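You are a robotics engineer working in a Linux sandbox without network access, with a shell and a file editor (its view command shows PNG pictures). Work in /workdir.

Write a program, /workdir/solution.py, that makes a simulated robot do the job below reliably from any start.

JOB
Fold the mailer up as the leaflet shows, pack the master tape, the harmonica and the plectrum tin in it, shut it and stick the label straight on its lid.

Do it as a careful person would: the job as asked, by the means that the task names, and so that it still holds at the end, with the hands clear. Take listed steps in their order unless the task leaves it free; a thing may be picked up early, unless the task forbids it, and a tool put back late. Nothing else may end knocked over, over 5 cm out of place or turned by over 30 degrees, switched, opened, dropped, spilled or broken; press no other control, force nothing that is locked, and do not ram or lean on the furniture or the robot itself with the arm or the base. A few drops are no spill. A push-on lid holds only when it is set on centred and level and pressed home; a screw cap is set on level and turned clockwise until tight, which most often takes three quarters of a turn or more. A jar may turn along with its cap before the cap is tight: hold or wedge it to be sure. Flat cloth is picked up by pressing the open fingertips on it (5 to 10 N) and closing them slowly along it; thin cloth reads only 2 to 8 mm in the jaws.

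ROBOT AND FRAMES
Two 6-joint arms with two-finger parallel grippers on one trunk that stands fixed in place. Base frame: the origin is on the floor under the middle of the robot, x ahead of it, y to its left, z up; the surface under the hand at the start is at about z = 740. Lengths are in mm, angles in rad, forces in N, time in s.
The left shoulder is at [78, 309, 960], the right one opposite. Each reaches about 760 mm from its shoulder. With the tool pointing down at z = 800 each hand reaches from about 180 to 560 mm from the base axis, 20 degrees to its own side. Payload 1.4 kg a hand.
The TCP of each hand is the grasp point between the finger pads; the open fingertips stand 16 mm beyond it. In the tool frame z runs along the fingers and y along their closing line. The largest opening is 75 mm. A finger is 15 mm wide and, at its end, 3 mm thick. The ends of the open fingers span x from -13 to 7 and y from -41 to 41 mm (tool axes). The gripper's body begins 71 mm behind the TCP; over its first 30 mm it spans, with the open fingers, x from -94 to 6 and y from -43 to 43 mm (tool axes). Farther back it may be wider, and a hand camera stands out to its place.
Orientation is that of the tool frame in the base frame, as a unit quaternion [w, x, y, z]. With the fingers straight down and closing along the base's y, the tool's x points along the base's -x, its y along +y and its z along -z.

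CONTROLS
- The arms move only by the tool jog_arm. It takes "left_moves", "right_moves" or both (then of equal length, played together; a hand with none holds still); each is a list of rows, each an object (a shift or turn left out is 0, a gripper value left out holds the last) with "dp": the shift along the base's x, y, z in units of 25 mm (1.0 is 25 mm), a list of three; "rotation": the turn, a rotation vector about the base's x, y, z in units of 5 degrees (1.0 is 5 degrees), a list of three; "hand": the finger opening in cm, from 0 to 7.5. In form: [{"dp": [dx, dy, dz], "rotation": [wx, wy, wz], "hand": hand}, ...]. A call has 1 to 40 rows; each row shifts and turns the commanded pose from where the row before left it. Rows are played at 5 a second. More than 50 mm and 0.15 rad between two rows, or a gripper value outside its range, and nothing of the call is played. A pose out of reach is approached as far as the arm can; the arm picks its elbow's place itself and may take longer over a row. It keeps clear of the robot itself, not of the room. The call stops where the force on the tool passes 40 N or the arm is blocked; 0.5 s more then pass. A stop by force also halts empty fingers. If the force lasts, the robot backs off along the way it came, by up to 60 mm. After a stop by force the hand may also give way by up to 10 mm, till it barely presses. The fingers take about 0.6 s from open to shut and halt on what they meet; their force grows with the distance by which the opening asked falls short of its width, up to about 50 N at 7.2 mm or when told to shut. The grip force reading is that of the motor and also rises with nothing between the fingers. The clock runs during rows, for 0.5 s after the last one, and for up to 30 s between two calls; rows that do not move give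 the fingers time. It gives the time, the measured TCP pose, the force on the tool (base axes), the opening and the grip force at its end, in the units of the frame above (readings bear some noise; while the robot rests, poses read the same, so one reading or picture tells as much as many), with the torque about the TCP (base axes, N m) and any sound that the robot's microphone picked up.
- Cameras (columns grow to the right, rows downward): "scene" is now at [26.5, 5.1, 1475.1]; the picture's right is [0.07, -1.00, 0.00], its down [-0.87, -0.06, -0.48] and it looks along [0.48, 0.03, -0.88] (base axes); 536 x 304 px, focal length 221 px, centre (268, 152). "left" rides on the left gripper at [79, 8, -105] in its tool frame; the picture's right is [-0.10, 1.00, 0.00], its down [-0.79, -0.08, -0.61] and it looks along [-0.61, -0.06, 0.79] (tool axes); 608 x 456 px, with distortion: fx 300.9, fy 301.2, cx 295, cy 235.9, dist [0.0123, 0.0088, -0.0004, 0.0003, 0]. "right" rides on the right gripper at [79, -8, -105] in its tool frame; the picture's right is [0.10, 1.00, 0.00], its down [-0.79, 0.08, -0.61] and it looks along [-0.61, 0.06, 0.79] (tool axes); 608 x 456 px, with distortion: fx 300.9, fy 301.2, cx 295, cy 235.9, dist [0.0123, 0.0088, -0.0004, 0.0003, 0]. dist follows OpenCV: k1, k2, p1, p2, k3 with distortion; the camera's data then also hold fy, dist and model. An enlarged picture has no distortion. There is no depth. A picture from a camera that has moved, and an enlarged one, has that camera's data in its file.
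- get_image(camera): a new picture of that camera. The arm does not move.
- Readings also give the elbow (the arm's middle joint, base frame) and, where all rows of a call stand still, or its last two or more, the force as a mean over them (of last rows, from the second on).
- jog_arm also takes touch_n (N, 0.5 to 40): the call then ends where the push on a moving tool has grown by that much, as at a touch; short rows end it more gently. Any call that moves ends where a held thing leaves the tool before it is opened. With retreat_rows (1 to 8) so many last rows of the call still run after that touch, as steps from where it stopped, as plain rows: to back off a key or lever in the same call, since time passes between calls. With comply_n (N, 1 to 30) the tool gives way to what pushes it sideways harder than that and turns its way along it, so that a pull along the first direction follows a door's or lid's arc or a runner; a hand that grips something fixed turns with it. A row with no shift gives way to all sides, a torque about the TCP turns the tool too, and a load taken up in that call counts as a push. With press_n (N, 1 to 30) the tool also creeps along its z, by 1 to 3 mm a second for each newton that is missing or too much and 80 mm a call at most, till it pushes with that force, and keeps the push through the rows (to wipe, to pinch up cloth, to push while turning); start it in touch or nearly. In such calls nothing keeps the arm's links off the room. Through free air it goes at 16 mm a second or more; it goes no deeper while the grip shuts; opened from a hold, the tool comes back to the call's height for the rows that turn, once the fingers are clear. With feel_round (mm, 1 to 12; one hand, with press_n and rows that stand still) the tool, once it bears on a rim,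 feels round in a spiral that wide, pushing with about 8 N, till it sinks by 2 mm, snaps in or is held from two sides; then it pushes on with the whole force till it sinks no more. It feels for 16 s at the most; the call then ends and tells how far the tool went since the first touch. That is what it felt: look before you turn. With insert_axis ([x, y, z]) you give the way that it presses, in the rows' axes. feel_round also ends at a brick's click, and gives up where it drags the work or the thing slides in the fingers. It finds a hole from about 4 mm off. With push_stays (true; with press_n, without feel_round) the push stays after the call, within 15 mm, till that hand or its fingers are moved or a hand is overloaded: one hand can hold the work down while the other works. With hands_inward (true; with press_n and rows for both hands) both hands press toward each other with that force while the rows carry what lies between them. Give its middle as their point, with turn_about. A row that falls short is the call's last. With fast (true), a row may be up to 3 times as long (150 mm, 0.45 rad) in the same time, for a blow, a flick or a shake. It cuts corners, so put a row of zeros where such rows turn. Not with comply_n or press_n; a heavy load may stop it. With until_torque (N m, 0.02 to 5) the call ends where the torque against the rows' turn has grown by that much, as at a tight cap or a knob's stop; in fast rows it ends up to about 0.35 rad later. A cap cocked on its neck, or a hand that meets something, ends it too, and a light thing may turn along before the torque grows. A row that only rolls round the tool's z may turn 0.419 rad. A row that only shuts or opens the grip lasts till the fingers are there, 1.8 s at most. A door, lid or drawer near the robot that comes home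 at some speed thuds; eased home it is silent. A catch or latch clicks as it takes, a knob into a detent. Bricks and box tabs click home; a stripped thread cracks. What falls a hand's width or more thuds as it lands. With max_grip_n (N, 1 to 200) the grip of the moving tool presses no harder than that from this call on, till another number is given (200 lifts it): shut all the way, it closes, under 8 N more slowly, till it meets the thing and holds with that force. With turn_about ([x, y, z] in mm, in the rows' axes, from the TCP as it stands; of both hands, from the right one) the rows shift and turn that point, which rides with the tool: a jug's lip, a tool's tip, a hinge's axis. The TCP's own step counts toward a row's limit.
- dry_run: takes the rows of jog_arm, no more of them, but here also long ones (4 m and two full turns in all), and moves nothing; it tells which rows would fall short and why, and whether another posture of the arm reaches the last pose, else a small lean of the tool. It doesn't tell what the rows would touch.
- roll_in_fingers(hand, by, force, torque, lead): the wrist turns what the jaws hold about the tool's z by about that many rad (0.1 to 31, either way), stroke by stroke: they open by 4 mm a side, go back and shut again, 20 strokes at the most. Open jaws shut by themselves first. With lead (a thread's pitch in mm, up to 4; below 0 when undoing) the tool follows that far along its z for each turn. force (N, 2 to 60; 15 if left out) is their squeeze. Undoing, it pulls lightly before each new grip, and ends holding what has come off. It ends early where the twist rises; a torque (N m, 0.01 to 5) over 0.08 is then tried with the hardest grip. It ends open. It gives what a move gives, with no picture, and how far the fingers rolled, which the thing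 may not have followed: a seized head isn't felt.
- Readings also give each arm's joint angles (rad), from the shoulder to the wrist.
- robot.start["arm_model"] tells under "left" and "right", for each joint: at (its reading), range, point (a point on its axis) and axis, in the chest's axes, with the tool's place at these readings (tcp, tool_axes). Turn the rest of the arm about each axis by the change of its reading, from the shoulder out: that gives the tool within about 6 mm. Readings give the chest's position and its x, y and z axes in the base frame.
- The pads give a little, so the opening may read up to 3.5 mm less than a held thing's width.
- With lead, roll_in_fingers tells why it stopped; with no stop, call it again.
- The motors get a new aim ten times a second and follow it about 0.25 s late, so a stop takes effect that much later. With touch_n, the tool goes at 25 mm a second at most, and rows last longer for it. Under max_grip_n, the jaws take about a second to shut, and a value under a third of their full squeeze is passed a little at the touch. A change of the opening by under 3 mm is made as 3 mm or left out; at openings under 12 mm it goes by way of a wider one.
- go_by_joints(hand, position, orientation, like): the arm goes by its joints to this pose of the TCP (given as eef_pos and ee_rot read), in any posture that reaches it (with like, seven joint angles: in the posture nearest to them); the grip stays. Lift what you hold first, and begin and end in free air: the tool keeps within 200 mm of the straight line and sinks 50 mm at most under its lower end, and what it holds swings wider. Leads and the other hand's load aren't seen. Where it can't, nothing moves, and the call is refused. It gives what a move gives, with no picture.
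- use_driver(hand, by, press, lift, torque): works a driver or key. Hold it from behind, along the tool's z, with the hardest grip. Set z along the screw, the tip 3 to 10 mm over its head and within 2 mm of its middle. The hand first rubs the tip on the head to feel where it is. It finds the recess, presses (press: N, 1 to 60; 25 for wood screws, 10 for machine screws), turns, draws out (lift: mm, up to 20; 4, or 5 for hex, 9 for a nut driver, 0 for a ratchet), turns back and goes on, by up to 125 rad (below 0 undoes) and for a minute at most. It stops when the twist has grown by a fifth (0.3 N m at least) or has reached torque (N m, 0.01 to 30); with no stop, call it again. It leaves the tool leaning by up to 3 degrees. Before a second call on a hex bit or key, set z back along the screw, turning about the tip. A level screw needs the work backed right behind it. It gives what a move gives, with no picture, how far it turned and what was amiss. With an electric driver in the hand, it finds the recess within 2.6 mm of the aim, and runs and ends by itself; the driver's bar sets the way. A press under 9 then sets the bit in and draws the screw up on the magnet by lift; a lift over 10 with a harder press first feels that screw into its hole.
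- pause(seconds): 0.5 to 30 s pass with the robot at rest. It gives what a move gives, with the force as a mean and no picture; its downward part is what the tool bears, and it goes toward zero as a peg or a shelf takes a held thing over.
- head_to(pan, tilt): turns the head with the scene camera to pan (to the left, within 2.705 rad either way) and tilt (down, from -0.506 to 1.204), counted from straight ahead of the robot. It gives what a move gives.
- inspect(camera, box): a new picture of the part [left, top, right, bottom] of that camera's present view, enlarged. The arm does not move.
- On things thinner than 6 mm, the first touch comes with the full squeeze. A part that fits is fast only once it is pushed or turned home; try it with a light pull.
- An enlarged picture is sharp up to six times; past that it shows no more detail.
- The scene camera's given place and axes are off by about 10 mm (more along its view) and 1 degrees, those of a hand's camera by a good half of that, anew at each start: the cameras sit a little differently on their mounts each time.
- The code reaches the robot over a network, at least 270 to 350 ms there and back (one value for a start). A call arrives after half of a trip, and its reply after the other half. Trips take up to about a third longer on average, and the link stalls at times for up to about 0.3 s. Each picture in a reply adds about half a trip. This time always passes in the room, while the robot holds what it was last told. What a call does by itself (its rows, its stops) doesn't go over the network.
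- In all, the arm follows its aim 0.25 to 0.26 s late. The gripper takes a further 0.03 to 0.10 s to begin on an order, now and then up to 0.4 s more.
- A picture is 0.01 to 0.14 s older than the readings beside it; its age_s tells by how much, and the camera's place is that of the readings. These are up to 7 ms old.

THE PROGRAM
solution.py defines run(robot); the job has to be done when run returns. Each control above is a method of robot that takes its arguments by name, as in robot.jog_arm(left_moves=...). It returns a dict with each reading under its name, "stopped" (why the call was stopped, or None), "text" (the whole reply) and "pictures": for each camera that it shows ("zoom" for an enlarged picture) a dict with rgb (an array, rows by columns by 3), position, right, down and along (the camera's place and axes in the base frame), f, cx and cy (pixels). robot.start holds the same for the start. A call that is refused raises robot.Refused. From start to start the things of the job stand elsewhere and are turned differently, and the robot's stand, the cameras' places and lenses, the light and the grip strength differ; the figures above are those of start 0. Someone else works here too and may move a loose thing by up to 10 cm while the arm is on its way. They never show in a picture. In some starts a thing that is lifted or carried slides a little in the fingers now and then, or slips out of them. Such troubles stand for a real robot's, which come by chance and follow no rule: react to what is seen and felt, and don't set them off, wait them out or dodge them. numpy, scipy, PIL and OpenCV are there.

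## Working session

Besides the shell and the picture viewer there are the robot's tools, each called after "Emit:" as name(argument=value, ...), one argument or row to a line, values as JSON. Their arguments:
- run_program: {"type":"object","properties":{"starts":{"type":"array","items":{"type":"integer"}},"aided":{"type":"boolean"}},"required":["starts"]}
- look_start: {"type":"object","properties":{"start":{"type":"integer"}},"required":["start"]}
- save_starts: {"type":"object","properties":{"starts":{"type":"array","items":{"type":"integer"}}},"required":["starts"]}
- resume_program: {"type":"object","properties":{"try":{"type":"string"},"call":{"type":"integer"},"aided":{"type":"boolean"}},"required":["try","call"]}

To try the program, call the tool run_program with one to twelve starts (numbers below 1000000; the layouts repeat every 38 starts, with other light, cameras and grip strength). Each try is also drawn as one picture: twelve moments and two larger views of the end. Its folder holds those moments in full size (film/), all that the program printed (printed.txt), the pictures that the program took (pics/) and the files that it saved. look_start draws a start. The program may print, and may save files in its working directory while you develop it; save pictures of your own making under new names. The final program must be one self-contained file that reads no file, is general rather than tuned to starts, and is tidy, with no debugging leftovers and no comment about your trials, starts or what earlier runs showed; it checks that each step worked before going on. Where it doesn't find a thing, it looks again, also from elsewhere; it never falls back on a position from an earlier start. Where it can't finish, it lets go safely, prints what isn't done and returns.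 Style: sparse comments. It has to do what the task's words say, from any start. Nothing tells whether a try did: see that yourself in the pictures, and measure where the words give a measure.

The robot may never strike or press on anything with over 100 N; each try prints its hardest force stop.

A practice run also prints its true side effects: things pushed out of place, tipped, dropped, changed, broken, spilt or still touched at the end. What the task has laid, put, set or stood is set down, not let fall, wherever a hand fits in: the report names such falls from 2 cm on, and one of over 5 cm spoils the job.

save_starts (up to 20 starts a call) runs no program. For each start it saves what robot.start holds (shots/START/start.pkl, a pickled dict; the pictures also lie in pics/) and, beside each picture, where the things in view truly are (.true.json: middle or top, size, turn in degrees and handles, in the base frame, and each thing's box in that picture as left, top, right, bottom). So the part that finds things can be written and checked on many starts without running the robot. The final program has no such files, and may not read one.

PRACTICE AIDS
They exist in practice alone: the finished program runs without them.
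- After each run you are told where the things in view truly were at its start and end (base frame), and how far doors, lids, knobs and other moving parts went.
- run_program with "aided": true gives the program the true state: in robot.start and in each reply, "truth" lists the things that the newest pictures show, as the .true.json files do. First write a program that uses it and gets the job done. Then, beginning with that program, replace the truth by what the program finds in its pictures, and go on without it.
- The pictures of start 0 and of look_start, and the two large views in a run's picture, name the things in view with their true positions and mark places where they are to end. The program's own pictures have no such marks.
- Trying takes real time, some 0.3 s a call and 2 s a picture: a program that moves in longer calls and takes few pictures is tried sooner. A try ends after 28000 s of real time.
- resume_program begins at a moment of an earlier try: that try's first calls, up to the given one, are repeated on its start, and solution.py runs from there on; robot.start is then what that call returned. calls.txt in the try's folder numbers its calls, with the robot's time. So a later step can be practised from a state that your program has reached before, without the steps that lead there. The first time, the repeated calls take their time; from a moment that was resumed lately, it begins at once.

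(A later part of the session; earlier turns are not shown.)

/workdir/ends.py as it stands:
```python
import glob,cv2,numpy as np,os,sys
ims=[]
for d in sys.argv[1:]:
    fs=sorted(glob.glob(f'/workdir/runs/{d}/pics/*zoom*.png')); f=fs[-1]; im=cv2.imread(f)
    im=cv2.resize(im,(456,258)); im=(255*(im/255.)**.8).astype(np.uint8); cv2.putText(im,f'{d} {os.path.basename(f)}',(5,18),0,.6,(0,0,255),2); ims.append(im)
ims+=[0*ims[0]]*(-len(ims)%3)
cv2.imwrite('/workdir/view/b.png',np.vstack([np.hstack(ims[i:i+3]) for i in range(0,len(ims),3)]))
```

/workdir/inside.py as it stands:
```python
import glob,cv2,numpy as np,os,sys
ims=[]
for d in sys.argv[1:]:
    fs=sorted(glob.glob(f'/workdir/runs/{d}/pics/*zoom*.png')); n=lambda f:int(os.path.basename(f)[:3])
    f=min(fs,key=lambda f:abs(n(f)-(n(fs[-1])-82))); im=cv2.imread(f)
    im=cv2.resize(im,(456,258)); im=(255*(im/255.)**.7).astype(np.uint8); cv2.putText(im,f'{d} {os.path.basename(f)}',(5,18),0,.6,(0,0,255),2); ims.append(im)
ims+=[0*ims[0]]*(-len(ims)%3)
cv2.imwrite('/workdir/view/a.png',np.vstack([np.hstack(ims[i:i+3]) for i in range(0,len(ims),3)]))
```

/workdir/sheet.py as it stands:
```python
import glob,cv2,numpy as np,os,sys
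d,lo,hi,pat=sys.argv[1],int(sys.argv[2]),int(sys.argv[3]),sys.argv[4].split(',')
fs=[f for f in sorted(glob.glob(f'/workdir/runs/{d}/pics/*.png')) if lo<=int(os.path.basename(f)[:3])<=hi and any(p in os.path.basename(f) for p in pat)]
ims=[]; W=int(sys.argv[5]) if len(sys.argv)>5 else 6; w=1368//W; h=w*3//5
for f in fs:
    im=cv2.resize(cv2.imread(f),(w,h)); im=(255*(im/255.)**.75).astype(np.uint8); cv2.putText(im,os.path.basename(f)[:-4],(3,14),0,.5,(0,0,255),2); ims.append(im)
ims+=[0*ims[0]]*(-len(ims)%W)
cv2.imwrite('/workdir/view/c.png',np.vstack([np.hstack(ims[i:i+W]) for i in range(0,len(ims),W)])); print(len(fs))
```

```bash
cd /workdir; R=$(ls runs | grep ^097_); python3 ends.py $R; python3 inside.py $R; python3 - <<'E'
import cv2,numpy as np
a,b=(cv2.resize(cv2.imread(f'/workdir/view/{n}.png'),None,fx=.72,fy=.72,interpolation=cv2.INTER_AREA) for n in 'ab')
cv2.imwrite('/workdir/view/a.png',np.hstack([a,b]))
E
python3 sheet.py 097_start190 270 440 zoom 9; cp view/c.png view/d.png; python3 sheet.py 097_start205 60 260 zoom 9; python3 -c "
import cv2,numpy as np
cv2.imwrite('/workdir/view/c.png',np.vstack([cv2.imread('/workdir/view/d.png'),cv2.imread('/workdir/view/c.png')]))"; cmp solution.py bak10/final.py && echo same
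```

```text
28
24
same
```

View /workdir/view/a.png

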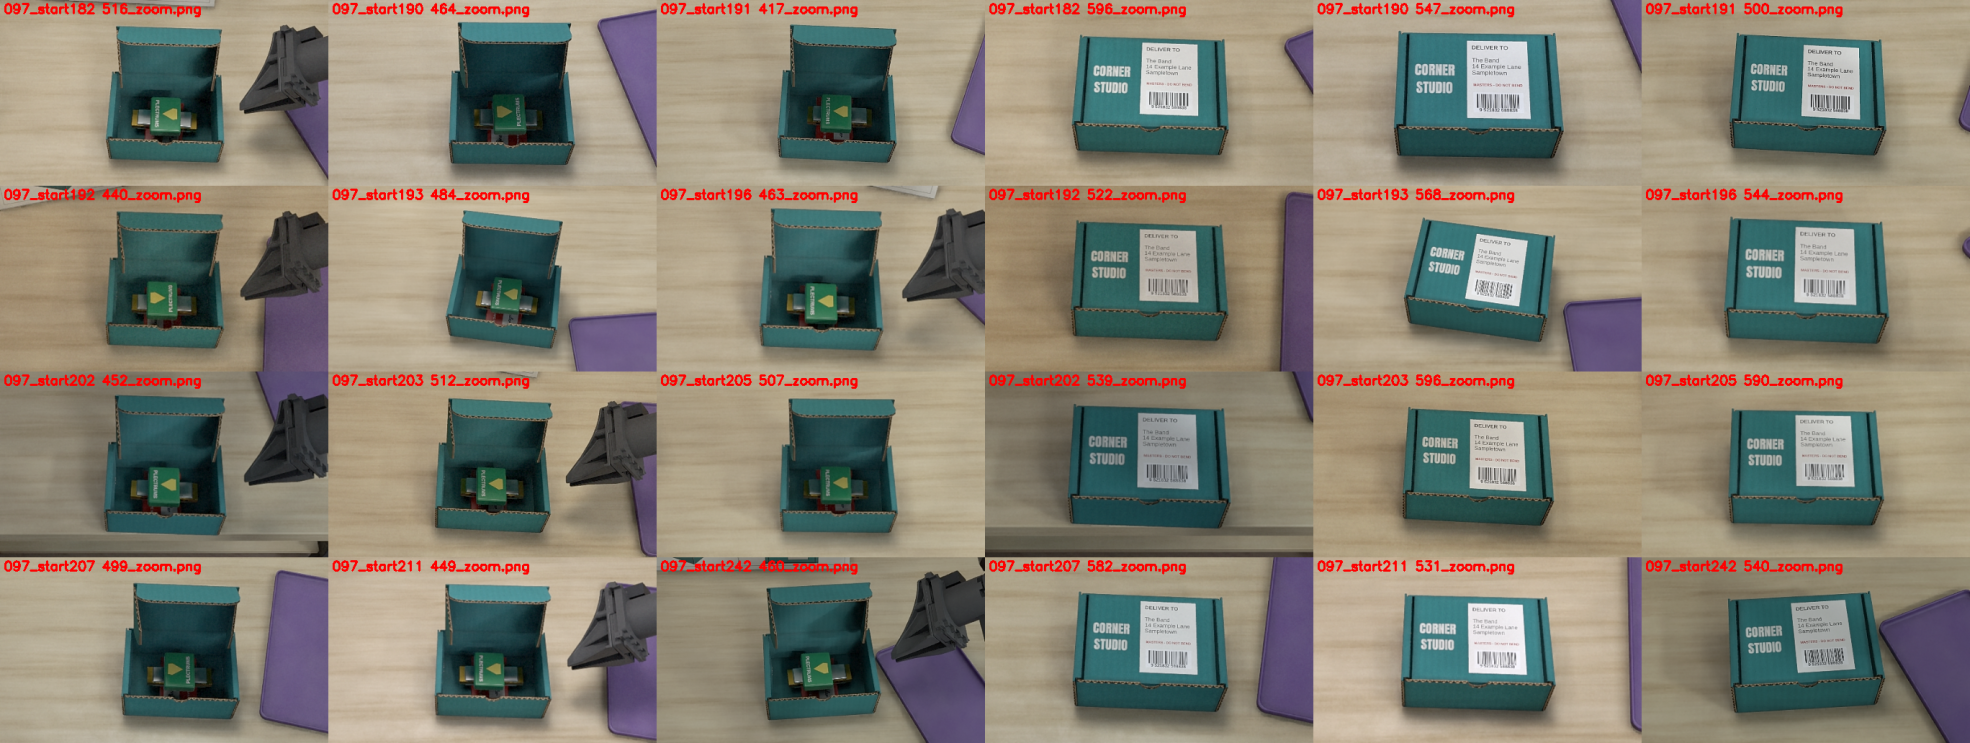

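View /workdir/view/c.png

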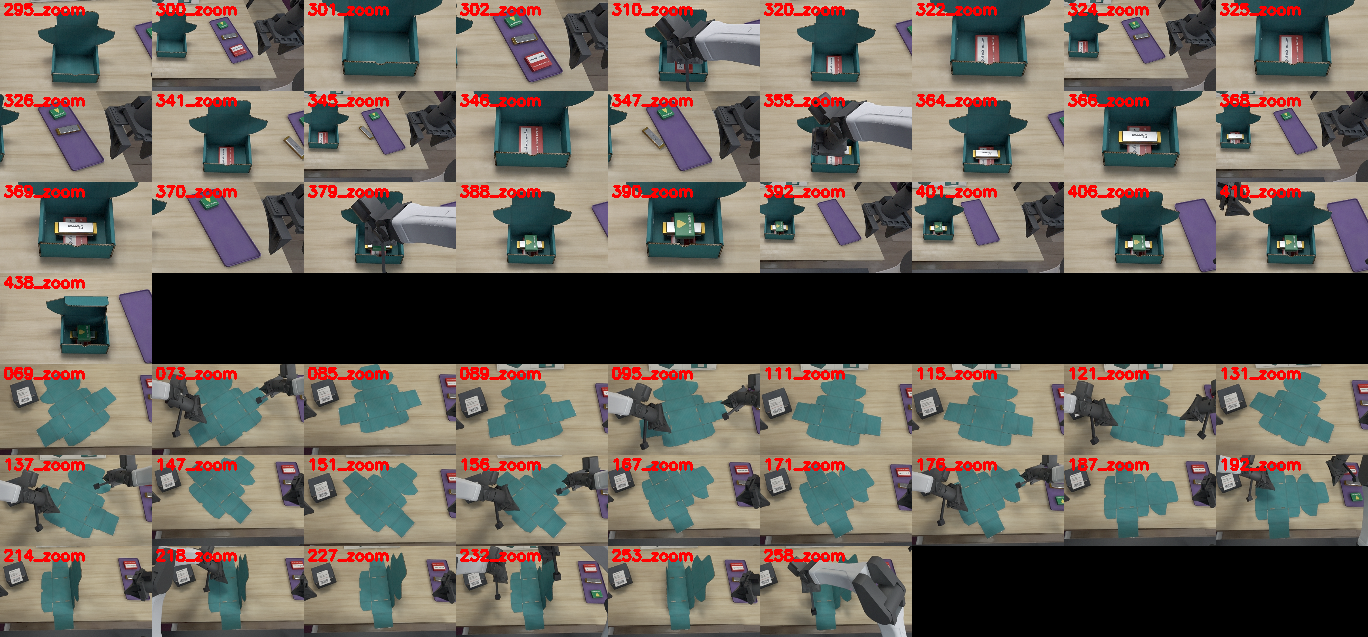

